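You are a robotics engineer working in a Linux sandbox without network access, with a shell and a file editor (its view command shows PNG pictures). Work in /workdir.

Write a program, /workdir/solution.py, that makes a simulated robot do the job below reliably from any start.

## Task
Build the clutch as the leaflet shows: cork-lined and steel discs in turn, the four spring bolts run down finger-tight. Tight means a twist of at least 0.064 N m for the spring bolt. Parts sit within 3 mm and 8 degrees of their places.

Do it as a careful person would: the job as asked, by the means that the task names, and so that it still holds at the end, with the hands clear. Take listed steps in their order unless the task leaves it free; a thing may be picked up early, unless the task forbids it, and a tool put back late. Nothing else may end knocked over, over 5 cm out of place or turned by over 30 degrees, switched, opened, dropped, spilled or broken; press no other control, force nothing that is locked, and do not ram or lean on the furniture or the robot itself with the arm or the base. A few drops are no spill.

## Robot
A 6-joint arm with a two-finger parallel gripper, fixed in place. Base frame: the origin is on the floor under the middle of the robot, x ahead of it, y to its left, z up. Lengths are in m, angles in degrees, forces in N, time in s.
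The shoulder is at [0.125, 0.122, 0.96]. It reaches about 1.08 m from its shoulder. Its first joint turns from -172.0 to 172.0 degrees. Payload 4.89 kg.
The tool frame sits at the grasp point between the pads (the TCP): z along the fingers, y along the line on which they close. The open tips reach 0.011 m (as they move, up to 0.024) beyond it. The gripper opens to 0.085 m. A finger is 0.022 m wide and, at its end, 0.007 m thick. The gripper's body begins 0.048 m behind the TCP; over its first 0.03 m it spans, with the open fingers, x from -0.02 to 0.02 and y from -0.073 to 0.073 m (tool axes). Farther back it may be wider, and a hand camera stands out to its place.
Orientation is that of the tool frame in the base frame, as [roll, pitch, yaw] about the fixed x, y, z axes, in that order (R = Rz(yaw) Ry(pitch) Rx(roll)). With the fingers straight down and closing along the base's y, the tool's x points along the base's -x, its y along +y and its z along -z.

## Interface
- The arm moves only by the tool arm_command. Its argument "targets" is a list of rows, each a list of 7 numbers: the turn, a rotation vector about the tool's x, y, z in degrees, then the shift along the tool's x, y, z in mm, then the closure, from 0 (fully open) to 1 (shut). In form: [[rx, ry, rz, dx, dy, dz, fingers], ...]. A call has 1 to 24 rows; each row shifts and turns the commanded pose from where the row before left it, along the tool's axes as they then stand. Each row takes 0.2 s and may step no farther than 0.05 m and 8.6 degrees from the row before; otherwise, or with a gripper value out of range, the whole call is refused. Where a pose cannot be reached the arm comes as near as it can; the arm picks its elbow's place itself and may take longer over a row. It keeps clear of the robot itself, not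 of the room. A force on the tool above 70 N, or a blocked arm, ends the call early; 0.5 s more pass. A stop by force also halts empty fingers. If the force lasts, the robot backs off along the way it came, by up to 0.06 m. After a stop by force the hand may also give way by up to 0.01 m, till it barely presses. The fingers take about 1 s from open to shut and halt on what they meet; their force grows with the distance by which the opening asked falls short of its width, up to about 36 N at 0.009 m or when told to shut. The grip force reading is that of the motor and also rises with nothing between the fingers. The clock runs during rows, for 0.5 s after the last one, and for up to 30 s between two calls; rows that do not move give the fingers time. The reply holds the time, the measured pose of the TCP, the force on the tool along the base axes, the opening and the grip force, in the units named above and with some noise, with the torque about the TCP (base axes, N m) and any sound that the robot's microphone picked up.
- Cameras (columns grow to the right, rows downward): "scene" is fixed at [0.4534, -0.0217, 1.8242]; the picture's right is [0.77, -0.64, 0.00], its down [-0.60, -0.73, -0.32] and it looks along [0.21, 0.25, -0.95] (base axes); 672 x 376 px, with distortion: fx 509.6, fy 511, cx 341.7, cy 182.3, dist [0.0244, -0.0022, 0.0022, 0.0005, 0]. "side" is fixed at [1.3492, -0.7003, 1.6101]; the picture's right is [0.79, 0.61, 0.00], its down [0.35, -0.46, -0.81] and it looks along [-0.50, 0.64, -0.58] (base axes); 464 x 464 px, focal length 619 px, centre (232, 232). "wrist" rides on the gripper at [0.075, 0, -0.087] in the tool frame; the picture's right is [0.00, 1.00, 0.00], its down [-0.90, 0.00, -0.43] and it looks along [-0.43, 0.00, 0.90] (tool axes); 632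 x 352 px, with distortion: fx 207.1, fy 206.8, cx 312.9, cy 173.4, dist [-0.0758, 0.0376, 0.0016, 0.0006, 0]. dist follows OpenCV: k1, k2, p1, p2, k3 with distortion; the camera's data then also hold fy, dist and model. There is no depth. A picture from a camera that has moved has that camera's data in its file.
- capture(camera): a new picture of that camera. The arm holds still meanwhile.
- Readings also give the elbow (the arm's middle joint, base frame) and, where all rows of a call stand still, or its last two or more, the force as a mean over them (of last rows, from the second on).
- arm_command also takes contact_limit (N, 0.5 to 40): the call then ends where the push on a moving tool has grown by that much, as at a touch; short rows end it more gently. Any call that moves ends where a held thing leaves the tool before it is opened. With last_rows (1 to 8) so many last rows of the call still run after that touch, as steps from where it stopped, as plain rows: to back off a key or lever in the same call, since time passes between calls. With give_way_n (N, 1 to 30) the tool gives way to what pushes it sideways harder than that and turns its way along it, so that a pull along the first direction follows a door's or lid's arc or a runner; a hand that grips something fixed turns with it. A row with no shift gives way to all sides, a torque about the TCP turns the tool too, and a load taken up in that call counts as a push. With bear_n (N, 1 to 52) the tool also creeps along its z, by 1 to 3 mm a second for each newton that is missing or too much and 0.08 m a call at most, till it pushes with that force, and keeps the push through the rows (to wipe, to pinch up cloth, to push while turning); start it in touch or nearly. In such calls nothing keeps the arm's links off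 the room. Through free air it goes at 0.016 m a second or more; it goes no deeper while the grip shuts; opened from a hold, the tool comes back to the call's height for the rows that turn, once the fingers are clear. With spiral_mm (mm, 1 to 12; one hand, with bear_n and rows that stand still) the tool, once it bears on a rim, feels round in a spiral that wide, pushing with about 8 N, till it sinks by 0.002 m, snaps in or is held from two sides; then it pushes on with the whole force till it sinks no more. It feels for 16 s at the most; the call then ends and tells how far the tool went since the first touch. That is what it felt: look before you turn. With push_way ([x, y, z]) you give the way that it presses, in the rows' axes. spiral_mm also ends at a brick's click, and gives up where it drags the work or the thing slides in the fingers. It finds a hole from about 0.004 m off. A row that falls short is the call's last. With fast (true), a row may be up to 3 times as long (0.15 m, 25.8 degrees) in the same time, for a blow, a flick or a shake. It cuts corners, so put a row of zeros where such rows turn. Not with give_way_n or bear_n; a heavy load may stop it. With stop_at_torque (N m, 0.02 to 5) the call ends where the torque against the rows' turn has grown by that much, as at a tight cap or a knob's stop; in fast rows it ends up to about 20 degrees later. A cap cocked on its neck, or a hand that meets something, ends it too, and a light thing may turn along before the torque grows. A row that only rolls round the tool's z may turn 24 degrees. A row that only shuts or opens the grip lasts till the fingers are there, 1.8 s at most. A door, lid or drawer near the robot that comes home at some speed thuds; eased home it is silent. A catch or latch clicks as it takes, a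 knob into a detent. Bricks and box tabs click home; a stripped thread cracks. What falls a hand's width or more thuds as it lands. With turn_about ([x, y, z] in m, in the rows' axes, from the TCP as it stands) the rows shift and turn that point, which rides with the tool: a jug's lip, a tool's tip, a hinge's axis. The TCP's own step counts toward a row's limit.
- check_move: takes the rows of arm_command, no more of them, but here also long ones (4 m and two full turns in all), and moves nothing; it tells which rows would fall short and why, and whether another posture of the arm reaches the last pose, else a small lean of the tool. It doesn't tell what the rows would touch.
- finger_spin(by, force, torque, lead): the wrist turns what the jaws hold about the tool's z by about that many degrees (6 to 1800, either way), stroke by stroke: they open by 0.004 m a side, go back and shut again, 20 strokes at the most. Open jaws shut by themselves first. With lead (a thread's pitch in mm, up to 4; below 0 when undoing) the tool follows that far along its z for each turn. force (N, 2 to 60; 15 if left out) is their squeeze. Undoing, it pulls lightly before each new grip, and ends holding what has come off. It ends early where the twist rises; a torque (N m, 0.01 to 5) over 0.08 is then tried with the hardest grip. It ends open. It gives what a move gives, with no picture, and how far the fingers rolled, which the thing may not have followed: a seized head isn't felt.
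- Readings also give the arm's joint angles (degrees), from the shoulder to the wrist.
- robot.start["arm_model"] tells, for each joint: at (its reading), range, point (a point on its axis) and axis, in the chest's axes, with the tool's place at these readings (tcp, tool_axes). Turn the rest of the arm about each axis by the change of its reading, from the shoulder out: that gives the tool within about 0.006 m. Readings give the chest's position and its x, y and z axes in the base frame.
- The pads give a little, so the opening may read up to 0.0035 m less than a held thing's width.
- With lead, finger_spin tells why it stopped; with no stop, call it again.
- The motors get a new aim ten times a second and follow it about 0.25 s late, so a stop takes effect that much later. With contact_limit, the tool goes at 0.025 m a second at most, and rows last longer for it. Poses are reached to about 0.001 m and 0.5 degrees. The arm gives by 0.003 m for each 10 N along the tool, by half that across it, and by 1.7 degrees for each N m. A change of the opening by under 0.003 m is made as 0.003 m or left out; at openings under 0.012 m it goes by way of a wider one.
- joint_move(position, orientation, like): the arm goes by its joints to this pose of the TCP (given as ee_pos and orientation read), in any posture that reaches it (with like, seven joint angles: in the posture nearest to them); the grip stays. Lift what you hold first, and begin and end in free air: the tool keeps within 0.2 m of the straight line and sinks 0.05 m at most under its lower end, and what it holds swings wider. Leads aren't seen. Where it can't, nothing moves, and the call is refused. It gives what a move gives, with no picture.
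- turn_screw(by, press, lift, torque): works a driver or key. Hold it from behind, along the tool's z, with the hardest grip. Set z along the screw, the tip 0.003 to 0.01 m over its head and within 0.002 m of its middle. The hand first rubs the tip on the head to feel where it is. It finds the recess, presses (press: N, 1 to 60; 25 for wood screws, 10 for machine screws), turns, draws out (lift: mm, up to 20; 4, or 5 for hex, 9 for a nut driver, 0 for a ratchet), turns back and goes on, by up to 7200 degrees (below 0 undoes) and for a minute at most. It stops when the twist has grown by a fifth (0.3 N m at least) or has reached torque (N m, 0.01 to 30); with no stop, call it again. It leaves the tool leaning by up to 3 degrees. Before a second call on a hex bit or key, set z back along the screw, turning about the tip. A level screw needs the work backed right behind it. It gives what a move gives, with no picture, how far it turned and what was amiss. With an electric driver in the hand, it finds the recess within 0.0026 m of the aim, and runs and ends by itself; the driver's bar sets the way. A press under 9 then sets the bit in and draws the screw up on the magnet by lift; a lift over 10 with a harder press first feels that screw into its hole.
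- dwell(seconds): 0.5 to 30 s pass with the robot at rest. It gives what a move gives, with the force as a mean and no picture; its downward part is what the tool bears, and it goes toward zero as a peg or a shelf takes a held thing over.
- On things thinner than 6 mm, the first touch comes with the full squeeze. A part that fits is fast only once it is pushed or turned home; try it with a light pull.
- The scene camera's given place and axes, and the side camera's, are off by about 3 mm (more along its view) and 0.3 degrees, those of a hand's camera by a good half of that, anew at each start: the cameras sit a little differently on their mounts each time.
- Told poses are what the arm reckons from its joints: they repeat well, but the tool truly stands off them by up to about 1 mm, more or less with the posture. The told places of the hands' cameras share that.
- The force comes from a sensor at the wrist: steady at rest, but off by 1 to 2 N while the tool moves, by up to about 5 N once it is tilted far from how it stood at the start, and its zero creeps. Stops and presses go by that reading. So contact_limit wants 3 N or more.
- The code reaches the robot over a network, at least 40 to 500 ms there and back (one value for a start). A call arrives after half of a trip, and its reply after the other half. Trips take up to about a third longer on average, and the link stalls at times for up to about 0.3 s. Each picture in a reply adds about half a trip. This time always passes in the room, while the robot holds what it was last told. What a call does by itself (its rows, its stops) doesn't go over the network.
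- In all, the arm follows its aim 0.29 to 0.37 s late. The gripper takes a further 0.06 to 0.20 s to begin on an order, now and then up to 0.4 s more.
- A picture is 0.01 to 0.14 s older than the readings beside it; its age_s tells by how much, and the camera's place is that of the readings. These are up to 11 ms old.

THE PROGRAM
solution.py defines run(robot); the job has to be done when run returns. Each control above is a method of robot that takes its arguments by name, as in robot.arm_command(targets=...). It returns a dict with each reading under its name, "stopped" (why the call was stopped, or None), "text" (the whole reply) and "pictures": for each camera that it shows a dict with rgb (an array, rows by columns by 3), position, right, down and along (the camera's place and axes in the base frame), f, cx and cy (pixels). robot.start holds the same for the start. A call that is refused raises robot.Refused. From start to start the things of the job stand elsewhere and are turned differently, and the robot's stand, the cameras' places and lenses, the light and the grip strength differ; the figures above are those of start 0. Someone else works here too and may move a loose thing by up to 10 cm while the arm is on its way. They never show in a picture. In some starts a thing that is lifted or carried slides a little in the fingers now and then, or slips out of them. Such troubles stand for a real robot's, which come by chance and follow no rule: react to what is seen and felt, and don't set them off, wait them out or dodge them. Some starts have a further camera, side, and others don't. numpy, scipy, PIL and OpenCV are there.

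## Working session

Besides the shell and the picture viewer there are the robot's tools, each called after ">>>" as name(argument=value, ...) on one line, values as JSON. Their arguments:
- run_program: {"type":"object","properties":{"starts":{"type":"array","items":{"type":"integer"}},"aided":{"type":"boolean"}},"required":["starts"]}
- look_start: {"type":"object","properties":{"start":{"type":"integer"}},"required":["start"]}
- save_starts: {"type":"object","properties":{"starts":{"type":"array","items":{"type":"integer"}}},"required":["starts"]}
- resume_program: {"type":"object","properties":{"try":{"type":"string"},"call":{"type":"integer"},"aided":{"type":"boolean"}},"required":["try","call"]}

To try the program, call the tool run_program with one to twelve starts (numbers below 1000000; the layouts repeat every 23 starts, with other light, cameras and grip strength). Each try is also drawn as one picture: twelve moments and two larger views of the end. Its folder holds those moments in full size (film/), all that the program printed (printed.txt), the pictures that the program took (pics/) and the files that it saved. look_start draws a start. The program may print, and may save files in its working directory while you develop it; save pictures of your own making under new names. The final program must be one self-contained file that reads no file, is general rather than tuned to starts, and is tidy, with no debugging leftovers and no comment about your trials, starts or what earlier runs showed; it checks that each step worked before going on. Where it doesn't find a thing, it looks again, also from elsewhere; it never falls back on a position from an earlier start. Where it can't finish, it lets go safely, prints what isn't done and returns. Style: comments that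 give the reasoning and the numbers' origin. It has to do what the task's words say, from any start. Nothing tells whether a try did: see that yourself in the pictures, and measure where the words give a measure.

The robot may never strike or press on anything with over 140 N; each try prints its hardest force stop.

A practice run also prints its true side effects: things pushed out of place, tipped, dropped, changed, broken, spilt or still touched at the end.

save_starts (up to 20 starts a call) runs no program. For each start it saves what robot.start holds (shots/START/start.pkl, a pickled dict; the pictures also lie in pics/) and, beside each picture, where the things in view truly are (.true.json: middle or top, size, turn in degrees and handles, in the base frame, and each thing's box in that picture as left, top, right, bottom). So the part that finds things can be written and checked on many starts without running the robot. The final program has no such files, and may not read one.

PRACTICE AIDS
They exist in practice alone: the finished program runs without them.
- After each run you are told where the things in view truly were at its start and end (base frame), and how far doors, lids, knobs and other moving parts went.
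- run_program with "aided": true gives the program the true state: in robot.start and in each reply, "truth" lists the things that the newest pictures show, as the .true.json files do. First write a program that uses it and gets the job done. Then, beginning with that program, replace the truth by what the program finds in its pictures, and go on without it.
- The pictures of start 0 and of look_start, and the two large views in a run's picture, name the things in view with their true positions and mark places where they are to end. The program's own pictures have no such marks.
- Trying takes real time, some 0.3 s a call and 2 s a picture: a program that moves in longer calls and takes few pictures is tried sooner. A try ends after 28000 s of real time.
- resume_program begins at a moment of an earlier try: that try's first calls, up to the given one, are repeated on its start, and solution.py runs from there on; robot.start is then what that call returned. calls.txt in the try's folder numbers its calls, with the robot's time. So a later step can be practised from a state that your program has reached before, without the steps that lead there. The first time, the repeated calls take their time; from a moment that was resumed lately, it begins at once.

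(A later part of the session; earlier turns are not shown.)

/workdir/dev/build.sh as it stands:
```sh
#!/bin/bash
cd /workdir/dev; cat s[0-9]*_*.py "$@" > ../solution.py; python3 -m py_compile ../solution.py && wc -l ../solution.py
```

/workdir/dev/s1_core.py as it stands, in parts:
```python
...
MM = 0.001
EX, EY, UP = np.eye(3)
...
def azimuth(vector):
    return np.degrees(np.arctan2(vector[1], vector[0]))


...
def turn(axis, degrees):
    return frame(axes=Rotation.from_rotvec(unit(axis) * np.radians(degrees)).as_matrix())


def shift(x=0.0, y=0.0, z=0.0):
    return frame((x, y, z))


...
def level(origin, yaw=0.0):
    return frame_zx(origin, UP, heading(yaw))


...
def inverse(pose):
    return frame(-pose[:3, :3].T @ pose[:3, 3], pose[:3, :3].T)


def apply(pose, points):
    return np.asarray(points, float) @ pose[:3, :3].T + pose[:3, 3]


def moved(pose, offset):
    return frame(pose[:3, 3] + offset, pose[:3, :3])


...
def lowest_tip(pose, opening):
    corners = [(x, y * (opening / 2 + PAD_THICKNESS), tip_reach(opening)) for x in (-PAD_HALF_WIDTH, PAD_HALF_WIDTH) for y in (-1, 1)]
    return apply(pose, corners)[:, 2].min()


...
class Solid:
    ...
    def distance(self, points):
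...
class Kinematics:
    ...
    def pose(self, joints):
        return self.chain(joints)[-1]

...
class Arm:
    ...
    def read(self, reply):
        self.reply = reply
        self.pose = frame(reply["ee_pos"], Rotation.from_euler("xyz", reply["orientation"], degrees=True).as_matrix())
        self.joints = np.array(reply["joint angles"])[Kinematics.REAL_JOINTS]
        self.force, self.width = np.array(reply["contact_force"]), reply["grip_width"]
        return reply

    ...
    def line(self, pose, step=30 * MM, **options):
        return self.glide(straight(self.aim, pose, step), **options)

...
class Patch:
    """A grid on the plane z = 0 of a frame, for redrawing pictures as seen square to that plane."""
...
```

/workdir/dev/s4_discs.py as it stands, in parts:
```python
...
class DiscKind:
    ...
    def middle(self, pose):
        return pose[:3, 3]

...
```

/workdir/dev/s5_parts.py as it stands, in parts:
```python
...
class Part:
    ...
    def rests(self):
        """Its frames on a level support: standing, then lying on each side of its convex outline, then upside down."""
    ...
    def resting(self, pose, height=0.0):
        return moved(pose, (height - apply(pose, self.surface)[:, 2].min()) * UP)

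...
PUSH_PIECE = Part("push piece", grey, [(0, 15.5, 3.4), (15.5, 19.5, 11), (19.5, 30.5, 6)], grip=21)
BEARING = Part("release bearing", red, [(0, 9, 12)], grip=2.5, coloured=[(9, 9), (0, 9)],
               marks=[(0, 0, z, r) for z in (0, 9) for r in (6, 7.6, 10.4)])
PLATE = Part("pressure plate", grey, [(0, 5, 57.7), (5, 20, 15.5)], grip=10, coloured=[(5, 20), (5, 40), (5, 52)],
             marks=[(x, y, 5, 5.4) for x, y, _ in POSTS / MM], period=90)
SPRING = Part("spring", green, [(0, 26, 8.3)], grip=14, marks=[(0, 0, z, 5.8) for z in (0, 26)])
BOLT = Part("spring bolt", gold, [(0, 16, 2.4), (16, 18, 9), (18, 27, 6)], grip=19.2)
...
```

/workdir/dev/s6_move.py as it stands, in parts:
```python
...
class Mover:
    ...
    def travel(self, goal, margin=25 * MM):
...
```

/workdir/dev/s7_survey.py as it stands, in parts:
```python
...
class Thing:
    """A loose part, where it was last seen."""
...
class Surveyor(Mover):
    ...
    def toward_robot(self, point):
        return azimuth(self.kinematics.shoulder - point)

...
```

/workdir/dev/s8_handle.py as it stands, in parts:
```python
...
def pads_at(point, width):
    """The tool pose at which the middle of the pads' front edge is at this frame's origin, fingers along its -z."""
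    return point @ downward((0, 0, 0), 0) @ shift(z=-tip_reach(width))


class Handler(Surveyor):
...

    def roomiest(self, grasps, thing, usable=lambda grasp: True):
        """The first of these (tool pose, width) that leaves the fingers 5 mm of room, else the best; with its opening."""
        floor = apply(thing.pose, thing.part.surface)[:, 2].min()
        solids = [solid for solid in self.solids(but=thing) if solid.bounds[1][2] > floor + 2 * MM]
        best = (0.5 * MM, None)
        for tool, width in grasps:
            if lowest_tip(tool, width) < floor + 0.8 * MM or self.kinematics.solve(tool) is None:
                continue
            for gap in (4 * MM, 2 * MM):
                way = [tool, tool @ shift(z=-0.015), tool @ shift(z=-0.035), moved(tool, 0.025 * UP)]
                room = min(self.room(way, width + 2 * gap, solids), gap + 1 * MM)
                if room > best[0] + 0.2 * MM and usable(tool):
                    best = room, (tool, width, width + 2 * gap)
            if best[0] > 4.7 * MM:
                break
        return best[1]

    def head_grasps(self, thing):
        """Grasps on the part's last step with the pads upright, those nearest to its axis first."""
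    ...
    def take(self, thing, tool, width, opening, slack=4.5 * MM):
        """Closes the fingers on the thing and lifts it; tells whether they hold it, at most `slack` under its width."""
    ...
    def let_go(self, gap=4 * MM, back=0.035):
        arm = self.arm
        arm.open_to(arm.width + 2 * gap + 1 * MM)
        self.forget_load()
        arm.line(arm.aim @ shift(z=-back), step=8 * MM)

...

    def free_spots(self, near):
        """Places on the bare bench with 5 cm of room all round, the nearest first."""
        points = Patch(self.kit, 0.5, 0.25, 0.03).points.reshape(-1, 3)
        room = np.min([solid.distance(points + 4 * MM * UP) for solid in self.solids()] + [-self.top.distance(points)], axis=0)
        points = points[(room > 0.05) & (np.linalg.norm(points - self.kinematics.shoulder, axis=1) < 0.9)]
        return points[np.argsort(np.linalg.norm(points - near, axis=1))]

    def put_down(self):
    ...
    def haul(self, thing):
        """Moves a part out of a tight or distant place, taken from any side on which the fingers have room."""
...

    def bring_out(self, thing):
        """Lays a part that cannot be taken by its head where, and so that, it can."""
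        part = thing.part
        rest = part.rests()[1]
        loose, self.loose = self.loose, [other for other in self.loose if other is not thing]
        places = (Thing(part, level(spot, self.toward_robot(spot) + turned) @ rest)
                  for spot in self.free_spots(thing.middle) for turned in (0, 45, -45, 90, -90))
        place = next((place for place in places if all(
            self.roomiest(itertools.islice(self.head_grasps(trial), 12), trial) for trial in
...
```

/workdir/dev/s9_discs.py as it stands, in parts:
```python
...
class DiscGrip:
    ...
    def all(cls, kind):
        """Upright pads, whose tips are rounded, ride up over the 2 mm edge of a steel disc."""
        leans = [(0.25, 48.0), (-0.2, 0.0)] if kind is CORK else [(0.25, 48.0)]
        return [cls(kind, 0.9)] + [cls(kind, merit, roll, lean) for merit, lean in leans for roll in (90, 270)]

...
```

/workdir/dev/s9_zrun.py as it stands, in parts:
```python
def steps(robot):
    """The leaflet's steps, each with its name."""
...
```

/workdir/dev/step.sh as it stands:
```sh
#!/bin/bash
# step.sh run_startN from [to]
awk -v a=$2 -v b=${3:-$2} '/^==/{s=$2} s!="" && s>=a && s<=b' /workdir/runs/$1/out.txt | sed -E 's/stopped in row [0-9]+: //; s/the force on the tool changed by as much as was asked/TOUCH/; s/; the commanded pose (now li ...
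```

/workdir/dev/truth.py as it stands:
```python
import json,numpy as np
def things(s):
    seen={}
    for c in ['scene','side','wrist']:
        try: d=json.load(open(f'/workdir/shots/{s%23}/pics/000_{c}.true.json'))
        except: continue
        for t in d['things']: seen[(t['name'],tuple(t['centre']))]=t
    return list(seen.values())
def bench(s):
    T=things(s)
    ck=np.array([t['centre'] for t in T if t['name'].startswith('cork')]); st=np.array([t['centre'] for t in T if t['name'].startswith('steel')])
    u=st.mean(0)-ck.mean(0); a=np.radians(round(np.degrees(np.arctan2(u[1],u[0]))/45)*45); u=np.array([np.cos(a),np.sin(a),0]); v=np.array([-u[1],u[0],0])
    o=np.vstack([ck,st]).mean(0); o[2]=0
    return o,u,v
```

```bash
cd /workdir/dev; cat x_small.py | head -90; cat > /tmp/t.py <<'E'
from common import *
for p in (BOLT,PUSH_PIECE,SPRING,BEARING,PLATE):
    print(p.name,[(round(float(np.degrees(np.arccos(r[2,2]))),1),(p.middle(r)*1000).round(1)) for r in p.rests()])
E
cp /tmp/t.py t_x.py; python3 t_x.py; cat common.py
```

```text
def run(robot):
    global DEBUG
    out=open('out.txt','w',buffering=1); DEBUG=lambda *a: print(*a,file=out)
    np.set_printoptions(suppress=True,precision=2)
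    try: go(robot)
    except (GiveUp,Lost) as e: print('END',repr(e))
def tr(L,m,name):
    m.capture('scene')
    for t in L.truth:
        q=apply(inverse(m.kit),t['centre'])*1000
        if name in t['name'] and np.hypot(*q[:2])<60: DEBUG('  truth',t['name'],q.round(1),t['tilt'],round(t['yaw']-azimuth(m.kit[:3,0])))
def stand(L,m,thing,hole):
    a=m.arm; P=thing.part
    def seats(p): return [level(p-P.steps[0,1]*UP,y) for y in range(0,360,15)]
    p=apply(m.block,hole)
    g=m.roomiest(m.head_grasps(thing),thing,lambda tool:m.placing(seats(p),inverse(tool)@thing.pose,P.width,.025) is not None)
    if g is None: return m.bring_out(thing)
    V=m.look(p,.15,m.toward_robot(p),3,leeway=180); p,sc=find_bore(V,p,5*MM,radius=3*MM,rim=7*MM); DEBUG('hole',sc,apply(inverse(m.kit),p)*1000)
    if not m.take(thing,*g): return
    goal=m.placing(seats(p),m.held.pose,P.width,.025)
    short=m.insert(goal,P.steps[0,1]); m.let_go()
    m.loose.append(Thing(P,seats(p)[0])); return m.loose[-1]
def go(robot):
    L,m,a,first=begin(robot,Handler); kit=m.kit
    jobs=[(PUSH_PIECE,(0,0,SHAFT_TOP-.0155),.0155),(BEARING,(0,0,.066),.004),(PLATE,(0,0,.0575),.025)]+[(SPRING,(x,y,.0625),.02) for x,y,_ in POSTS]+[(BOLT,(x,y,POST_TOP-.004),.011) for x,y,_ in POSTS]
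    for n,(P,seat,depth) in enumerate(jobs):
        if n<first: continue
        save_state(L,m,n)
        L.tag=f"{P.name.split()[-1]}{n}"; DEBUG('==',L.tag,L.n)
        seats=[kit@level(seat,y) for y in range(0,360,P.period or 15)]
        for attempt in range(5):
            try:
                t=m.find(P)
                if not t.upright:
                    t=stand(L,m,t,BLOCK_HOLES[4 if P is PUSH_PIECE else 2])
                    if t is None: continue
                g=m.roomiest(m.head_grasps(t),t,lambda tool:m.placing(seats,inverse(tool)@t.pose,P.width,.03) is not None)
                if g is None: raise GiveUp('no grasp')
                if not m.take(t,*g): continue
                goal=m.placing(seats,m.held.pose,P.width,.03)
                short=m.insert(goal,depth); pose=a.pose@m.held.pose
                if P is BOLT:
                    a.holding=False; m.load=NO_LOAD
                    for k in range(8):
                        r=a.read(L.finger_spin(by=1800,torque=0.1,lead=0.8)); a.anchor(); a.closure=1-a.width/FULL_OPENING
                        DEBUG(' spin',(apply(inverse(kit),a.pose[:3,3])*1000).round(1),r['stopped'],r['text'].split('\n')[0][:250])
                        if r['stopped']: break
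                    a.line(a.aim@shift(z=-.035))
                else: m.let_go()
                if P is BEARING:
                    a.open_to(.013); G=m.easiest([pads_at(kit@level((0,0,.075),y),.013) for y in (0,90,180,270)],.013,1*MM)
                    m.travel(moved(G,.01*UP),5*MM); a.line(G,step=4*MM,contact_limit=4); m.press_down(45,rows=12); a.anchor(); DEBUG('pressed',(a.pose[2,3]-G[2,3])*1000+75,a.force)
                    a.line(moved(a.aim,.04*UP)); pose=kit@shift(z=.0585)
                m.fitted.append(Thing(P,pose)); m.wanted[P]-=1; tr(L,m,P.name.split()[-1])
                break
            except Lost:
                DEBUG('LOST',a.reply['text'][:100]); m.held,m.load,a.holding=None,NO_LOAD,False
        else: raise GiveUp('attempts')
    m.look(apply(kit,(0,0,.08)),.17,azimuth(-kit[:3,1]),40)
spring bolt [(0.0, array([ 0. ,  0. , 13.5])), (67.5, array([0. , 0. , 7.4])), (108.4, array([ 0.,  0., 10.])), (180.0, array([ 0. ,  0. , 13.5]))]
push piece [(0.0, array([ 0. ,  0. , 15.2])), (63.8, array([0. , 0. , 9.8])), (114.4, array([ 0. ,  0. , 11.8])), (180.0, array([ 0. ,  0. , 15.2]))]
spring [(0.0, array([ 0.,  0., 13.])), (90.0, array([0. , 0. , 8.3]))]
release bearing [(0.0, array([0. , 0. , 4.5])), (90.0, array([ 0.,  0., 12.]))]
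pressure plate [(0.0, array([ 0.,  0., 10.])), (160.4, array([ 0. ,  0. , 14.6])), (180.0, array([ 0.,  0., 10.]))]
import glob,pickle,json,sys,time,os
for f in sorted(glob.glob('/workdir/dev/s[0-9]*_*.py')): exec(compile(open(f).read(),f,'exec'))
from truth import things,bench
np.set_printoptions(precision=4,suppress=True,linewidth=160)
def load(f): return pickle.load(open(f,'rb'))
def pic(run,n,cam='wrist'):
    d=glob.glob(f'/workdir/runs/{run}*')[0] if not os.path.isdir(str(run)) else run
    p=json.load(open(f'{d}/pics/{n:03d}_{cam}.json')); p['rgb']=cv2.imread(f'{d}/pics/{n:03d}_{cam}.png')[:,:,::-1]; return p
def tile(ims,cols,out='/workdir/v/a.png'):
    ims=[np.clip(np.nan_to_num(i),0,255).astype(np.uint8) for i in ims]
    ims=[np.dstack([i]*3) if i.ndim==2 else i[:,:,::-1] for i in ims]
    h=max(i.shape[0] for i in ims); w=max(i.shape[1] for i in ims)
    ims=[cv2.copyMakeBorder(np.ascontiguousarray(i),0,h-i.shape[0]+2,0,w-i.shape[1]+2,0) for i in ims]
    while len(ims)%cols: ims.append(ims[0]*0)
    cv2.imwrite(out,np.vstack([np.hstack(ims[i:i+cols]) for i in range(0,len(ims),cols)]))
def label(im,t):
    im=np.ascontiguousarray(np.clip(np.nan_to_num(im),0,255).astype(np.uint8)); cv2.putText(im,str(t),(3,14),0,0.45,(255,255,0),1); return im
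def view(f,blank=True):
    p=load(f); V=View(p,p['mount'] if p['camera']=='wrist' else np.eye(4)); V.p=p; V.kit=p['kit']; V.name=f[-26:]
    if p['camera']=='wrist' and blank: V.blank_hand(p['width'])
    return V
def draw(V,pts,col=(255,0,0),im=None,sc=1):
    for x,y in (V.project(pts).reshape(-1,2)+0.5)*sc-0.5: cv2.circle(im,(int(round(x)),int(round(y))),1 if sc>1.5 else 0,col,-1)
def crop(V,centre,half,sc,pts=[]):
    im=cv2.resize(np.nan_to_num(V.rgb,nan=255).astype(np.uint8),None,fx=sc,fy=sc,interpolation=cv2.INTER_CUBIC)
    for p,c in pts: draw(V,p,c,im,sc)
    x,y=((V.project(np.array(centre))+0.5)*sc).astype(int); h=int(half*sc)
    im=cv2.copyMakeBorder(im,h,h,h,h,0); x=np.clip(x,0,im.shape[1]-2*h); y=np.clip(y,0,im.shape[0]-2*h)
    return im[y:y+2*h,x:x+2*h]
import warnings; warnings.simplefilter('ignore')
def offline(d,cls=None):
    m=(cls or Surveyor).__new__(cls or Surveyor); p=load(sorted(glob.glob(d+'/c*.pkl'))[-1])
    m.kit=p['kit']; m.mount=p['mount']; m.bench=m.kit[2,3]; m.__dict__.update(p['fix']); m.racked=set(range(-4,5)); m.loose=[]; m.fitted=[]
    m.wanted={PLATE: 1, BEARING: 1, SPRING: 4, BOLT: 4, PUSH_PIECE: 1}; return m
```

```bash
cd /workdir/dev; python3 - <<'E'
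s=open('s8_handle.py').read()
i=s.index('    def bring_out(self, thing):')
s=s[:i]+'''    def takes_by_head(self, place, but):
        """Whether a part laid there could be taken by its head, even if it rolls a little on being let go."""
        pivot = level(place.middle)
        trials = (Thing(place.part, pivot @ turn(UP, off) @ inverse(pivot) @ place.pose) for off in (0, -25, 25))
        return all(self.roomiest(itertools.islice(self.head_grasps(trial), 12), trial, but=but) for trial in trials)

    def bring_out(self, thing):
        """Takes a lying part across its widest step and lays it, head up, where the head can be taken."""
        part, solids = thing.part, self.solids(but=thing)
        low, high, radius = part.steps[np.argmax(part.steps[:, 2])]
        widest = level(apply(thing.pose, (0, 0, (low + high) / 2)), azimuth(np.cross(thing.pose[:3, 1], UP)))
        grasps = [(pads_at(widest @ turn(EY, lean) @ turn(UP, yaw) @ shift(z=-2.8 * MM), 2 * radius), 2 * radius)
                  for lean in (20, 15, 25, 10, 0) for yaw in (0, 180)]
        rest = part.rests()[1]
        if thing.pose[2, 2] < -0.9:  # upside down, it can only be tipped over in one go
            rest = part.resting(rest @ turn(EY, 70))

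        def laying(tool):
            goal = moved(place.pose, 0.5 * MM * UP) @ inverse(thing.pose) @ tool
            return (lowest_tip(goal, 2 * radius) > self.bench + 0.8 * MM
                    and self.room([goal, moved(goal, 0.025 * UP)], 2 * radius + 9 * MM, solids) > 3 * MM)

        grasps = [grasp for grasp in grasps if self.roomiest([grasp], thing)]
        for spot, turned in itertools.product(self.free_spots(thing.middle, but=thing)[:40], (0, 45, -45, 90, -90)):
            place = Thing(part, level(spot, self.toward_robot(spot) + turned) @ rest)
            grasp = self.roomiest([grasp for grasp in grasps if laying(grasp[0])], thing)
            if grasp is not None and (place.pose[2, 2] < -0.1 or self.takes_by_head(place, thing)):
                break
        else:
            return self.haul(thing)
        if self.take(thing, *grasp):
            goal = moved(place.pose, 0.5 * MM * UP) @ inverse(self.held.pose)
            self.travel(moved(goal, 0.02 * UP), 12 * MM)
            self.arm.line(goal, step=4 * MM, contact_limit=4)
            self.let_go()
            self.loose.append(place)
'''
s=s.replace('''    def roomiest(self, grasps, thing, usable=lambda grasp: True):''','''    def roomiest(self, grasps, thing, usable=lambda grasp: True, but=None):''')
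s=s.replace('''        solids = [solid for solid in self.solids(but=thing) if solid.bounds[1][2] > floor + 2 * MM]''','''        solids = [solid for solid in self.solids(but=but or thing) if solid.bounds[1][2] > floor + 2 * MM]''')
s=s.replace('''    def free_spots(self, near):
        """Places on the bare bench with 5 cm of room all round, the nearest first."""
        points = Patch(self.kit, 0.5, 0.25, 0.03).points.reshape(-1, 3)
        room = np.min([solid.distance(points + 4 * MM * UP) for solid in self.solids()] + [-self.top.distance(points)], axis=0)
        points = points[(room > 0.05) & (np.linalg.norm(points - self.kinematics.shoulder, axis=1) < 0.9)]
        return points[np.argsort(np.linalg.norm(points - near, axis=1))]
''','''    def free_spots(self, near, but=None):
        """Places on the bare bench with 5 cm of room all round; first those near by and within easy reach (0.75 m)."""
        points = Patch(self.kit, 0.5, 0.25, 0.03).points.reshape(-1, 3)
        room = [solid.distance(points + 4 * MM * UP) for solid in self.solids(but)] + [-self.top.distance(points)]
        points = points[np.min(room, axis=0) > 0.05]
        stretch = np.maximum(np.linalg.norm(points - self.kinematics.shoulder, axis=1) - 0.75, 0)
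        return points[np.argsort(np.linalg.norm(points - near, axis=1) + 2 * stretch)]
''')
open('s8_handle.py','w').write(s)
E
cat dry.py t_dry.py t_dry2.py
```

```text
from common import *
import common
G=common.__dict__
class Dry:
    """kinematic stand-in: follows rows exactly, grips what it is told to"""
    Refused=RuntimeError
    def __init__(s,start,pose):
        s.start=dict(start); s.K=Kinematics(start); s.pose=pose; s.w=.0853; s.grip=0; s.t=0; s.n=0; s.trace=[]; s.start.update(s.reply())
    def reply(s):
        j=s.K.solve(s.pose,margin=-3)
        if j is None: print('UNREACHABLE'); j=s.j
        s.j=j
        return dict(ee_pos=s.pose[:3,3],orientation=Rotation.from_matrix(s.pose[:3,:3]).as_euler('xyz',degrees=True),contact_force=[0,0,0],grip_width=s.w,stopped=None,time=s.t,**{'joint angles':np.insert(j,2,0)})
    def arm_command(s,targets,**k):
        for r in targets:
            assert np.linalg.norm(r[3:6])<50.01 and np.linalg.norm(r[:3])<8.61,r
            s.pose=s.pose@nudge(np.r_[np.array(r[3:6])*MM,np.radians(r[:3])]); s.w=max(.0853*(1-r[6]),s.grip); s.t+=.2; s.trace.append(s.pose)
        s.t+=.5; return s.reply()
def dry(run,n,cls=None):
    S=load(glob.glob(f'/workdir/runs/{run}/state{n}.pkl')[0]); st=load(f"/workdir/shots/{int(run.split('start')[1])%23}/start.pkl")
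    R=Dry(st,S['aim']); m=(cls or Fitter)(R); m.top=Solid(*S.pop('top')); m.wanted={G[k]:c for k,c in S.pop('wanted').items()}
    for k in ('loose','fitted'): setattr(m,k,[Thing(G[p],q,r) for p,q,r in S.pop(k)])
    for k in ('closure','aim'): S.pop(k)
    m.__dict__.update(S); m.capture=lambda *a,**k:None
    return R,m
from dry import *
def test(run):
    R,m=dry(run,0); out=[]
    for i,kind in enumerate(PACK):
        slot=(min if kind is CORK else max)(s for s in m.racked if (s>0)==(kind is STEEL)); m.racked.remove(slot)
        P=m.rack@shift(slot*RACK_PITCH,0,RACK_CENTRE)@turn(EY,-90)@turn(UP,kind.plain[0]); R.grip=kind.thickness
        g=m.take_disc(kind,P); t=R.t; k=len(R.trace); tl=round(tilt_of(R.pose@m.held.pose)); hold=m.held.pose; j0=m.arm.joints
        try: m.lay_in(kind,g)
        except GiveUp as e: out.append(str(e)[:12]); m.forget_load(); m.arm.line(moved(m.arm.aim,.1*UP)); continue
        tr=np.array([apply(inverse(m.kit),(p@hold)[:3,3]) for p in R.trace[k:-14]])*1000
        out.append((tl,round(m.arm.joints[4]),int(tr[:,2].max()),int(tr[:,1].min()),int(tr[:,1].max()))); R.grip=0
        m.arm.open_to(FULL_OPENING); m.look(apply(m.kit,(0,0,HUB_TOP)),.16,azimuth(-m.kit[:3,1]),0)
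    print(run,out)
for r in sys.argv[1:]: test(r)
from dry import *
R,m=dry(sys.argv[1],0); kind=CORK; slot=-4; m.racked.remove(slot)
P=m.rack@shift(slot*RACK_PITCH,0,RACK_CENTRE)@turn(EY,-90)@turn(UP,kind.plain[0]); R.grip=kind.thickness
g=m.take_disc(kind,P); k=len(R.trace); hold=m.held.pose; m.lay_in(kind,g)
for p in R.trace[k-1:-24:3]: print((apply(inverse(m.kit),(p@hold)[:3,3])*1000).round(),round(tilt_of(p@hold)),(m.kit[:3,:3].T@p[:3,2]).round(1),m.kinematics.solve(p,0).round())
print(m.kinematics.limits.T, apply(inverse(m.kit),m.kinematics.shoulder))
```

```bash
cd /workdir/dev; ./build.sh x_base.py x_all.py
```

```text
2087 ../solution.py
```

>>> resume_program(try="035_start0", call=432, aided=true)

```text
start 0: the program ran to its end; ended at 2020 s after 323 calls; force stops 0; side effects: none; picture: runs/037_start0/film.png
truly, at the start (base frame, m): cork-lined disc middle [0.392, 0.463, 0.819], turned 45.0 degrees; steel disc middle [0.499, 0.357, 0.818], turned 135.0 degrees; cork-lined disc middle [0.414, 0.442, 0.819], turned 45.0 degrees; steel disc middle [0.52, 0.336, 0.818], turned 135.0 degrees; cork-lined disc middle [0.435, 0.421, 0.819], turned 45.0 degrees; steel disc middle [0.541, 0.315, 0.818], turned 135.0 degrees; cork-lined disc middle [0.456, 0.4, 0.819], turned 45.0 degrees; steel disc middle [0.562, 0.294, 0.818], turned -45.0 degrees; cork-lined disc middle [0.477, 0.378, 0.819], turned 45.0 degrees; push piece middle [0.927, -0.165, 0.765], turned 24.0 degrees; release bearing middle [0.869, -0.216, 0.754], turned 91.0 degrees; pressure plate middle [0.851, 0.079, 0.76], turned -44.0 degrees; clutch spring middle [0.921, 0.137, 0.763], turned 102.0 degrees; clutch spring middle [0.887, -0.118, 0.763], turned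 -145.0 degrees; clutch spring middle [0.518, 0.161, 0.763], turned 2.0 degrees; clutch spring middle [0.983, -0.128, 0.763], turned -7.0 degrees
truly, at the end (base frame, m): cork-lined disc middle [0.682, 0.201, 0.791], turned 45.0 degrees; cork-lined disc middle [0.682, 0.201, 0.801], turned 45.0 degrees; cork-lined disc middle [0.683, 0.202, 0.806], turned 45.0 degrees; pressure plate middle [0.682, 0.201, 0.818], turned -45.0 degrees; clutch spring middle [0.683, 0.23, 0.826], turned 147.0 degrees; clutch spring middle [0.682, 0.173, 0.826], turned -160.0 degrees; clutch spring middle [0.71, 0.202, 0.826], turned -58.0 degrees; clutch spring middle [0.654, 0.201, 0.826], turned -37.0 degrees; spring bolt middle [0.71, 0.202, 0.838], turned 134.0 degrees; spring bolt middle [0.654, 0.202, 0.838], turned 150.0 degrees; spring bolt middle [0.682, 0.174, 0.838], turned 165.0 degrees; spring bolt middle [0.682, 0.23, 0.838], turned 165.0 degrees; clutch leaflet middle [0.809, 0.458, 0.883], turned -27.0 degrees
```

```bash
cd /workdir/dev; ./step.sh 037_start0 16 19
```

```text
== 16 spring bolt 1 0 858 1
inspect spring bolt [0.49 0.48] [274.7 221.6 10. ] -0.32
haul [-0.13 0.48 -0.87]
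take spring bolt there 0.47 None width 18.8 0.0183 err [-0.3 0.2 0.3 -0. 0. 3. ]
inspect spring bolt [0.44 0.46 0.42] [155.2 -27.9 10. ] -0.32
take spring bolt there 0.42 None width 18.0 0.0188 err [ 0.4 0.4 -0.6 1.5 -3.5 -0.7]
inspect spring bolt [0.42 0.48 0.55] [149.9 -29.2 7.4] 0.38
hole [0.97 0.85]
take spring bolt there 0.5 None width 12.0 0.0136 err [ 0.1 0.2 -0.3 1.8 0. 4.4]
insert spring bolt True [0.1 0. 0.2] [-0.1 0.3 -0.2]
take spring bolt there 0.42 None width 12.0 0.0136 err [ 0.7 -0. 0.1 1.7 0. 1.7]
insert spring bolt True [ 0.1 -0.3 -0.2] [0.6 0. 0.3]
 spin 1030.0 5.2 0.0211 None
 spin 1030.0 0.3 0.0209 None
 spin 82.0 0.1 0.0188 TIGHT
 spin 1.0 -0.2 0.0211 TIGHT
 head -0.3
sees spring bolt 0.57 0.3
 T (([19.1, 20.7, 87.7]), 0)
== 17 spring bolt 2 15 1168 9
inspect spring bolt [0.44 0.45 0.53] [193.2 -79.4 10. ] -0.32
take spring bolt there 0.54 None width 18.0 0.0188 err [-0.4 0.1 0.2 -0.4 1.7 3.7]
inspect spring bolt [0.47 0.49 0.51] [181.3 -90.2 7.4] 0.38
hole [0.97 0.83]
take spring bolt there 0.51 None width 12.0 0.0136 err [-0.3 0.2 -0.3 0.6 -3.5 -2.6]
insert spring bolt True [-0.7 -0. 0.1] [ 1.1 0.5 -0.5]
take spring bolt there 0.37 None width 12.0 0.012 err [-0.2 0.1 -0.5 -1.7 1.7 0. ]
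insert spring bolt True [-0.3 -0.1 -0.2] [0.5 0.4 0.2]
 spin 1010.0 4.7 0.0188 None
 spin 1010.0 0.1 0.0188 None
 spin 112.0 -0.5 0.0188 TIGHT
 spin 1.0 0.5 0.0188 TIGHT
 head -0.5
sees spring bolt 0.59 0.4
 T (([19.1, 20.7, 87.7]), 0) (([-20.6, -18.9, 87.7]), 0)
== 18 spring bolt 3 27 1455 14
inspect spring bolt [0.44 0.49 0.47] [ 76.2 -150.5 10. ] -0.32
take spring bolt there 0.64 None width 18.0 0.0188 err [ 0.1 -0.2 0.6 -2.3 1.7 3.3]
inspect spring bolt [0.54 0.54 0.52] [ 89.2 -147.9 7.4] 0.38
hole [0.97 0.84]
take spring bolt there 0.46 None width 12.0 0.012 err [ 0.2 -0.1 -0.2 -0.7 1.7 5.8]
insert spring bolt True [ 0.4 -0.5 -0. ] [ 0.9 0.6 -0.2]
take spring bolt there 0.44 None width 12.0 0.012 err [-0.2 0.3 -0. -1.7 -0. 1.7]
insert spring bolt True [ 0. -0.3 0.2] [0.7 0.3 0. ]
 spin 1210.0 3.5 0.0188 None
 spin 952.0 1.0 0.0188 TIGHT
 spin 1.0 0.3 0.0188 TIGHT
 head -0.4
sees spring bolt 0.59 0.5
 T (([19.1, 20.7, 87.7]), 0) (([-20.6, -18.9, 87.7]), 0) (([-20.5, 20.7, 87.7]), 0)
== 19 spring bolt 4 39 1733 20
inspect spring bolt [0.49 0.5 0.51] [308.8 146. 10. ] -0.32
take spring bolt there 0.54 None width 18.0 0.0188 err [ 1. -0.2 -0.4 5.1 0. 4.5]
inspect spring bolt [0.44 0.46 0.6 ] [149.8 -30.2 7.4] 0.38
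hole [0.97 0.83]
take spring bolt there 0.54 None width 12.0 0.012 err [ 0.3 -0.6 -0.6 -2.9 -1.7 1.8]
insert spring bolt True [0.4 0.5 0.3] [0.7 0.5 0. ]
take spring bolt there 0.37 None width 12.0 0.012 err [-0.4 -0.4 -0.4 0. -0. -1.7]
insert spring bolt True [ 0.1 -0.2 0.1] [0.8 0.4 0.4]
 spin 1030.0 4.3 0.0188 None
 spin 1030.0 0.0 0.0188 None
 spin 82.0 -0.4 0.0188 TIGHT
 spin 1.0 -0.4 0.0188 TIGHT
 head -0.2
sees spring bolt 0.55 0.4
 T (([19.1, 20.7, 87.7]), 0) (([-20.6, -18.9, 87.7]), 0) (([ 19. , -18.9, 87.7]), 0) (([-20.5, 20.7, 87.7]), 0)
DONE 2020 25
```

View /workdir/runs/037_start0/film.png

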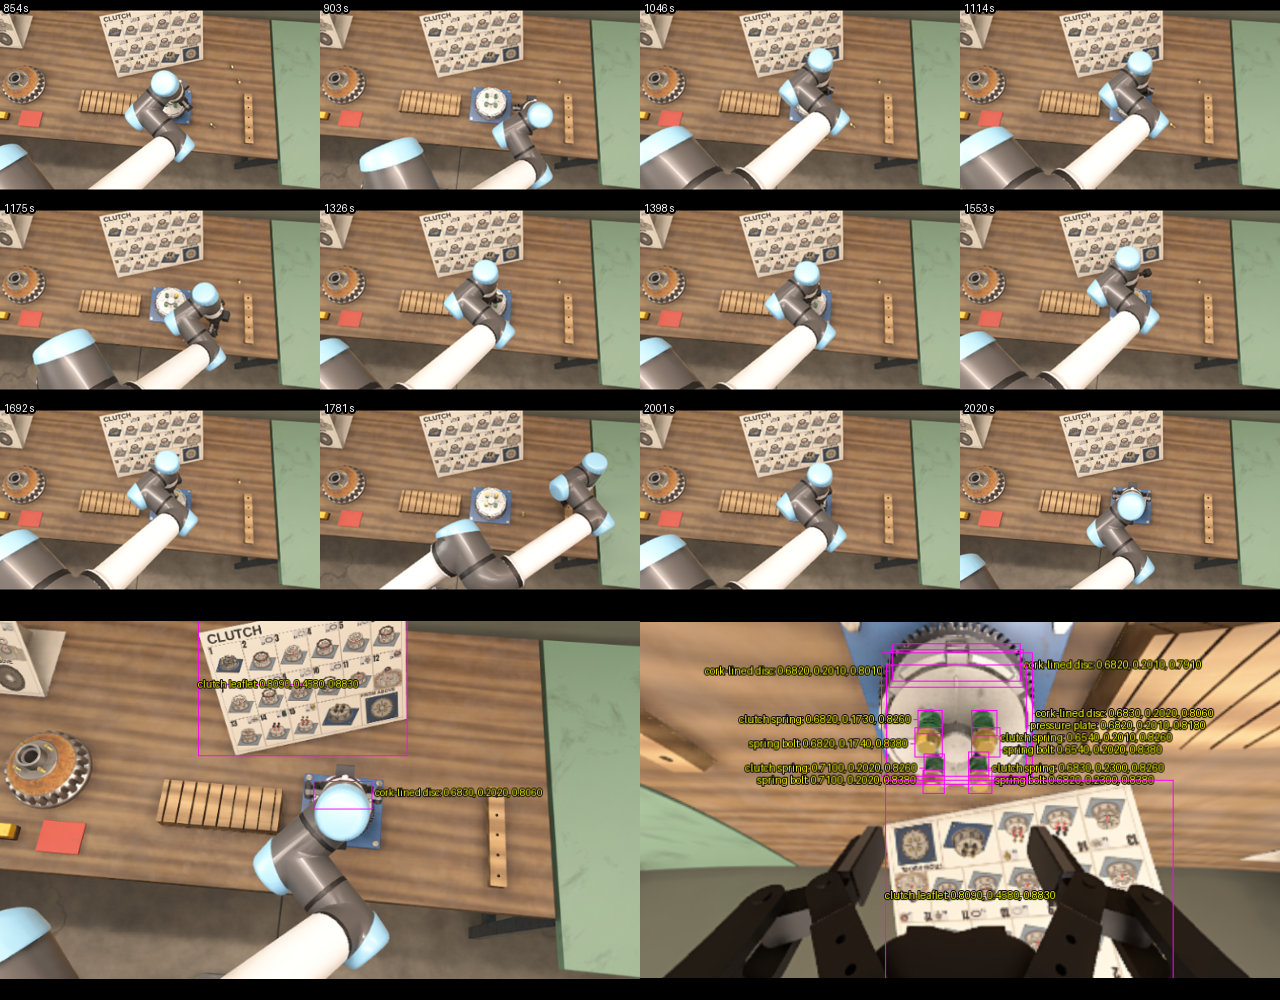

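```bash
cd /workdir/dev; cat s9_discs.py; grep finger_spin ../runs/037_start0/calls.log | sed -n 3,4p
```

```text
# ---------------------------------------------------------------- laying the discs into the basket

class DiscGrip:
    """A way to hold a disc: the tool's pose in a frame at the disc's middle, whose x points away from the hand."""

    def __init__(self, kind, merit, roll=None, lean=0.0):
        self.by_faces, self.merit = roll is None, merit
        if self.by_faces:  # between two tabs, the tips reaching in to the lining's inner edge
            self.angles, self.width, self.opening = kind.plain, kind.thickness, 16 * MM
            self.tool = frame_zx((-69 * MM, 0, 0), EX, EY)
        else:  # across the ring at a tab or tooth; leaning, the pads reach down with a corner
            self.angles, self.width = np.arange(0, 360, kind.period), kind.reach - kind.inner + 0.5 * MM
            self.opening = self.width + 8 * MM
            tips = level((self.width / 2 - kind.reach, 0, -kind.thickness / 2), roll) @ turn(EY, -lean)
            self.tool = pads_at(tips, self.width) @ shift(x=PAD_HALF_WIDTH if lean else 0)

    @classmethod
    def all(cls, kind):
        """Upright pads, whose tips are rounded, ride up over the 2 mm edge of a steel disc."""
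        leans = [(0.25, 48.0), (-0.2, 0.0)] if kind is CORK else [(0.25, 48.0)]
        return [cls(kind, 0.9)] + [cls(kind, merit, roll, lean) for merit, lean in leans for roll in (90, 270)]

    def frames(self, pose):
        return [pose @ turn(UP, angle) @ turn(EX, flip) for angle in self.angles for flip in (0, 180)]


class DiscLayer(Handler):
    """Carries the discs from the rack into the basket and sees each one onto its seat."""

    def in_slot(self, kind, slot):
        """The pose of the disc in this slot, seen from the rack's open end; None if the slot is empty."""
        guess = self.rack @ shift(slot * RACK_PITCH, 0, RACK_CENTRE) @ turn(EY, -90) @ turn(UP, kind.plain[0])
        outward = azimuth(self.rack[:3, 0] * (1 if kind is STEEL else -1))
        views = [self.look(guess[:3, 3] + 15 * MM * UP, 0.19, outward + side, 42) for side in (-25, 25)]
        views = [view for view in views if view is not None]
        if not views:
            return None

        def leaning(poses):
            return 0.3 * np.abs(poses[:, 2, 2]) + 5 * np.abs(poses[:, 2, 3] - guess[2, 3])

        pose, match = kind.fit(views, guess, (1 * MM, 3 * MM, 4 * MM, 2, 1, kind.period / 3), None, leaning, self.bench + RACK_TOP)
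        off = as_six(inverse(guess) @ pose)
        if DEBUG: DEBUG('rack', slot, round(float(match), 2), (off * [1e3, 1e3, 1e3, 57, 57, 57]).round(1))
        if match < 0.15 or np.linalg.norm(off[:3]) > 12 * MM:
            return None
        self.rack = moved(self.rack, (pose - guess)[:3, 3] * (1, 1, 0) / 2)
        spin = wrap(np.degrees(off[5]), kind.period)  # the fit is good to 2 degrees, the rack holds a disc truer than that
        return pose @ turn(UP, -spin) if abs(spin) < 3 else pose

    def find_stray(self, kind):
        """Searches the bench for a disc that was not there at first, and measures its pose from close by."""
        for aside in (0, 60, -60):
            self.arm.open_to(FULL_OPENING)
            views, fits = self.overview(aside), []
            for guess, strength in kind.candidates(views, self.first_views, self.kit):
                seeing = self.nearest_seeing(views, guess[:3, 3], 4)
                if seeing and np.linalg.norm(apply(inverse(self.kit), guess[:3, 3]) - (0, 0, 0.045)) > 15 * MM:
                    pose, match = kind.fit(seeing, guess, (4 * MM, 4 * MM, 4 * MM, 6, 6, kind.period / 2), count=240)
                    fits.append((match + 0.3 * strength, pose))
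            match, pose = max(fits, key=lambda fit: fit[0], default=(0, None))
            if DEBUG: DEBUG('stray', np.round([fit[0] for fit in fits], 2))
            if match > 0.17:
                self.loose.append(Thing(kind, pose))
                yaw = azimuth(pose[:3, 2] * np.sign(pose[2, 2])) if tilt_of(pose) > 20 else self.toward_robot(pose[:3, 3])
                close = [self.look(pose[:3, 3], 0.19, yaw + side, 30, leeway=40) for side in (-70, 0, 70)]
                views = [view for view in close if view is not None] or self.nearest_seeing(views, pose[:3, 3], 4)
                self.loose.pop()
                pose, match = kind.fit(views, pose, (2 * MM, 2 * MM, 2 * MM, 2, 2, kind.period / 3))
                if DEBUG: DEBUG(' close', round(float(match), 2), (apply(inverse(self.kit), pose[:3, 3]) * 1000).round(1), round(tilt_of(pose)))
                if match > 0.12:
                    return pose
        raise GiveUp(f"a {kind.name} has gone astray and is not to be found")

    def disc_grasps(self, kind, pose):
        """Grips with their frames: those with room first, and of these the ones by the faces and nearest to the plumb line."""
        solids, found = self.solids(), []
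        for grip in DiscGrip.all(kind):
            for disc in grip.frames(pose):
                tool = disc @ grip.tool
                joints = self.kinematics.solve(tool)
                if joints is not None and tool[2, 2] < 0.1:
                    room = self.room([tool @ shift(z=-back) for back in (2.5 * MM, 0.015, 0.035)], grip.opening, solids)
                    turning = abs(joints[5] - self.arm.joints[5]) / 3600
                    found += [(min(room / (3 * MM), 1) + grip.merit - 0.5 * tool[2, 2] - turning, grip, disc)] if room > 0.5 * MM else []
        return [entry[1:] for entry in sorted(found, key=lambda entry: -entry[0])]

    def take_disc(self, kind, pose, skip=0):
        """Grips the disc and lifts it clear; returns the grip, or None if the fingers missed it."""
        arm = self.arm
        grasps = self.disc_grasps(kind, pose)
        if not grasps:
            raise GiveUp(f"the fingers have no room at a {kind.name}")
        grip, disc = grasps[skip % len(grasps)]
        tool, self.loose = disc @ grip.tool, self.loose + [Thing(kind, pose)]
        start = tool @ shift(z=-0.035)
        arm.open_to(grip.opening)
        self.travel(start)
        self.loose.pop()
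        arm.settle(start, lambda now: np.abs((inverse(start) @ now)[:2, 3] * (1, 0.5)).max(), 0.4 * MM)
        touched = arm.line(tool @ shift(z=0 if grip.by_faces else 4 * MM), step=6 * MM, contact_limit=4)
        off = (inverse(tool) @ arm.pose)[:3, 3]
        if off[2] > -4 * MM:
            if touched and not grip.by_faces:  # the tips catch so low an edge only while they bear on its support
                arm.line(arm.aim @ shift(z=1.5 * MM))
            arm.open_to(0)
        if DEBUG: DEBUG('take', grip.by_faces, round(tool[2, 2], 2), arm.width, (off * 1000).round(1))
        if not max(grip.width - 3.5 * MM, 1 * MM) < arm.width < grip.width + 2 * MM:
            arm.open_to(grip.opening)
            arm.line(start, step=8 * MM)
            return None
        self.held, arm.holding = Thing(kind, inverse(grip.tool @ frame(off * (1, 0, 1)))), True
        self.load = place_spheres(self.held.pose, kind.spheres())
        self.lift_disc(pose)
        return grip

    def lift_disc(self, pose):
        """Lifts the disc by the freest way. A steel one is tipped over at once: should it drop upright, it would roll."""
        arm, axis = self.arm, pose[:3, 2] * np.sign(pose[2, 2])
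        spheres, solids = place_spheres(arm.pose, self.load), self.solids()
        ways = [unit(UP - 0.99 * axis[2] * axis)]  # up in its own plane, as out of a slot
        ways += [UP, -arm.pose[:3, 2], axis] if tilt_of(pose) < 70 else []
        way = max(ways, key=lambda way: 2 * MM * way[2] + sum(
            min(clearance(spheres + np.r_[way * far, 0], solids), 5 * MM) for far in (0.015, 0.03, 0.045)))
        tipping = []
        if self.held.part is STEEL and tilt_of(pose) > 80:
            out = moved(arm.aim, (self.bench + RACK_TOP + 4 * MM + DISC_RADIUS - pose[2, 3]) * UP)
            edge = frame((*pose[:2, 3], self.bench + RACK_TOP + 4 * MM), self.rack[:3, :3])
            tipping = [moved(edge @ turn(EY, angle) @ inverse(edge) @ out, angle / 5 * MM * UP) for angle in np.arange(0, 43, 8.4)]
        if tipping and self.room(tipping[1:], arm.width, solids, self.load) > 1 * MM:
            stopped = arm.line(moved(tipping[0], -8 * MM * UP), step=10 * MM, contact_limit=15)
            self.check_grip()
            arm.glide([] if stopped else tipping)
        else:
            arm.line(moved(arm.aim, 0.045 * way), step=10 * MM, contact_limit=15)
        self.check_grip()

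    def lay_in(self, kind, grip):
        """Dips the disc's far side between hub and wall, which lines it up, and lets it go.

        At a slope of 15 degrees, and no less, the lower finger clears the wall.
        """
        arm, hold = self.arm, self.held.pose
        discs = [self.kit @ turn(UP, angle) @ shift(1 * MM, 0, 64 * MM) @ turn(EY, 15) @ turn(EX, flip)
                 for angle in grip.angles for flip in (0, 180)]
        solids, tools = self.solids(but=self.basket), [disc @ inverse(hold) for disc in discs]
        tools = [moved(tool, 0.04 * UP) for tool in tools if tool[2, 2] < 0 and self.room([tool], grip.opening, solids) > 8 * MM
                 and self.room([tool], grip.opening, self.posts()) > 1 * MM]
        goal = self.easiest(tools, grip.opening, 0, solids)
        if goal is None:
            raise GiveUp(f"the hand has no room to lay a {kind.name} in")
        self.travel(goal, 12 * MM)
        above, goal = moved(goal, -0.022 * UP), moved(goal, -0.04 * UP)
        arm.line(above)
        arm.settle(above, lambda pose: sideways(pose @ hold, goal @ hold), 0.6 * MM)
        self.check_grip()
        arm.line(goal, step=1.5 * MM, contact_limit=4)
        self.check_grip()
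        if DEBUG: DEBUG('dip', round(azimuth(self.kit[:3, :3].T @ (goal @ hold)[:3, 0])), round((arm.pose - goal)[2, 3] * 1000, 1))
        if grip.by_faces:
            self.forget_load()
            arm.send([moved(arm.aim, 1 * MM * UP), moved(arm.aim, 2 * MM * UP)], closure=1 - 13 * MM / FULL_OPENING)
            arm.line(arm.aim @ shift(z=-0.021), step=3 * MM)
            arm.line(moved(arm.aim @ shift(z=-0.02), 0.04 * UP))
        else:
            self.let_go()

    def press_rim(self, pose, seat):
        """Presses a slanting disc's high side down, one finger between hub and wall and the other outside the basket.

        With its pad's face at a radius of 57.5 mm the finger just clears both the wall and the splines.
        """
        arm, opening, toward = self.arm, 18 * MM, azimuth(-pose[:3, 2] * np.sign(pose[2, 2]))
        tip = apply(self.kit, (57.5 * MM + opening / 2) * heading(toward) + (seat + 8 * MM) * UP)
        tools = [pads_at(level(tip, azimuth(self.kit[:3, 0]) + toward + side), opening) for side in (-90, 90)]
        goal = self.easiest(tools, opening, 3 * MM, self.solids(but=self.basket))
        if goal is None:
            raise GiveUp("the hand has no room to press a disc down")
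        arm.open_to(opening)
        above = moved(goal, (0.08 - seat) * UP)
        self.travel(above, 10 * MM)
        arm.settle(above, lambda now: sideways(now, goal), 0.4 * MM)
        arm.line(goal, step=2 * MM, contact_limit=12)
        if DEBUG: DEBUG('press', round(toward), round((arm.pose - goal)[2, 3] * 1000, 1))
        arm.line(above, step=10 * MM)

    def shuffle(self, kind, pose):
        """Slides and turns a disc that lies on top with both fingertips, till its tabs or teeth find their slots."""
        arm = self.arm
        spin = wrap(azimuth(pose[:3, 0]), kind.period)
        top = self.kit @ frame(pose[:3, 3] + kind.thickness / 2 * UP)
        tools = [pads_at(top @ turn(UP, azimuth(pose[:3, 3]) + side), FULL_OPENING) for side in (0, 180, 30, -30, 150, -150)]
        tools = [tool for tool in tools if self.kinematics.solve(tool, margin=8 + abs(spin)) is not None]
        tool = self.easiest(tools, FULL_OPENING, 3 * MM, self.solids(but=self.basket))
        if tool is None:
            raise GiveUp("the hand has no room to slide a disc")
        self.travel(moved(tool, 0.03 * UP), 10 * MM)
        if arm.line(moved(tool, -3 * MM * UP), step=2 * MM, contact_limit=4):
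            pressing = inverse(top) @ moved(arm.aim, -2 * MM * UP)  # the arm's give turns 2 mm into some 6 N
            centred = self.kit @ shift(z=pose[2, 3] + kind.thickness / 2) @ turn(UP, -spin)
            way = straight(top, centred, 1.5 * MM, 1.5)
            way += [centred @ frame(step) @ turn(UP, twist) for twist in (2, -2, 0) for step in circle(1.5 * MM, 6)]
            arm.send([top @ pressing] + [step @ pressing for step in way], contact_limit=20)
        if DEBUG: DEBUG('shuffle', round(spin, 1), arm.reply['stopped'], round((arm.pose - tool)[2, 3] * 1000, 1), arm.force)
        arm.line(moved(arm.aim, 0.035 * UP), step=10 * MM)

    def see_basket(self, index):
        self.arm.open_to(FULL_OPENING)
        middle, front = apply(self.kit, (0, 0, HUB_TOP)), azimuth(-self.kit[:3, 1])
        views = []
        for distance, side, slant in ((0.16, 0, 0), (0.17, 90, 25)):
            views += filter(None, [self.look(middle, distance, front + side, slant, leeway=90)])
            pose, seated = disc_in_basket(views, self.kit, index) if views else (None, False)
            if seated:
                break
        if DEBUG: DEBUG('see', seated, *([] if pose is None else [(pose[:3, 3] * 1000).round(1), round(tilt_of(pose)), round(azimuth(-pose[:3, 2] * np.sign(pose[2, 2])))]))
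        if DEBUG: self.note(None)
        return pose, seated

    def seat(self, index):
        """Works a disc that is on the basket down to its seat; returns whether it is there, and else its pose if seen."""
        for _ in range(9):
            pose, seated = self.see_basket(index)
            if seated or pose is None or np.linalg.norm(pose[:2, 3]) > 15 * MM:
                break
            if tilt_of(pose) < 7 and pose[2, 3] > HUB_TOP - 2 * MM:
                self.shuffle(PACK[index], pose)
            else:
                self.press_rim(pose, seat_height(index))
        return seated, None if pose is None else self.kit @ pose

    def lay_disc(self, index):
        kind, pose, misses = PACK[index], None, 0
        slot = (min if kind is CORK else max)((slot for slot in self.racked if (slot > 0) == (kind is STEEL)), default=None)
        for _ in range(8):
            if pose is None and slot is not None:  # a disc that slips early drops back into its slot
                self.racked.add(slot)
                pose = self.in_slot(kind, slot)
                self.racked.remove(slot)
            pose = self.find_stray(kind) if pose is None else pose
            try:
                grip = self.take_disc(kind, pose, misses)
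                if grip is None:
                    pose, misses = None, misses + 1
                    continue
                self.lay_in(kind, grip)
            except Lost:
                if DEBUG: DEBUG('LOST')
                self.recover()
            seated, pose = self.seat(index)
            if seated:
                return
        raise GiveUp(f"the {kind.name} will not go onto its seat")
1134.5 s16 finger_spin {'by': 1800, 'torque': 0.11, 'lead': 1.0} rows 0 | time: 1134.5; ee_pos: [0.7098, 0.2008, 0.8686]; orientation: [179.8, 0.1, 68.5]; contact_force: [0.0, 0.5, -0.4]; mean force: [-0.01, 0.53, -0.55]; wrist_torque: [-0.07, 0.0, -0.01]; grip_width: 0.0188; grip_force: 0.0; joint angles: [5.9, 33.2, 0.0, 88.5, 121.8, 90.2, 117.4]; elbow: [0.2911, 0.0309, 1.316]; chest position: [-0.0001, -0.0001, 0.96]; chest axes: [[1.0, 0.0, 0.0], [0.0, 1.0, 0.0], [0.0, 0.0, 1.0]]; fingers rolled: 82.0; strokes: 3; stopped: the twist at the wrist rose to the torque asked for
1152.0 s16 finger_spin {'by': 1800, 'torque': 0.11, 'lead': 1.0} rows 0 | time: 1152.0; ee_pos: [0.7098, 0.2007, 0.8683]; orientation: [-179.8, -0.1, 162.8]; contact_force: [0.7, 0.0, -0.3]; mean force: [0.61, 0.12, -0.62]; wrist_torque: [0.02, 0.1, 0.01]; grip_width: 0.0211; grip_force: 0.1; joint angles: [5.9, 33.3, 0.0, 88.2, 121.3, 90.1, 23.0]; elbow: [0.2919, 0.031, 1.3148]; chest position: [-0.0001, -0.0001, 0.96]; chest axes: [[1.0, 0.0, 0.0], [0.0, 1.0, 0.0], [0.0, 0.0, 1.0]]; fingers rolled: 1.0; strokes: 2; stopped: the twist at the wrist rose to the torque asked for
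```

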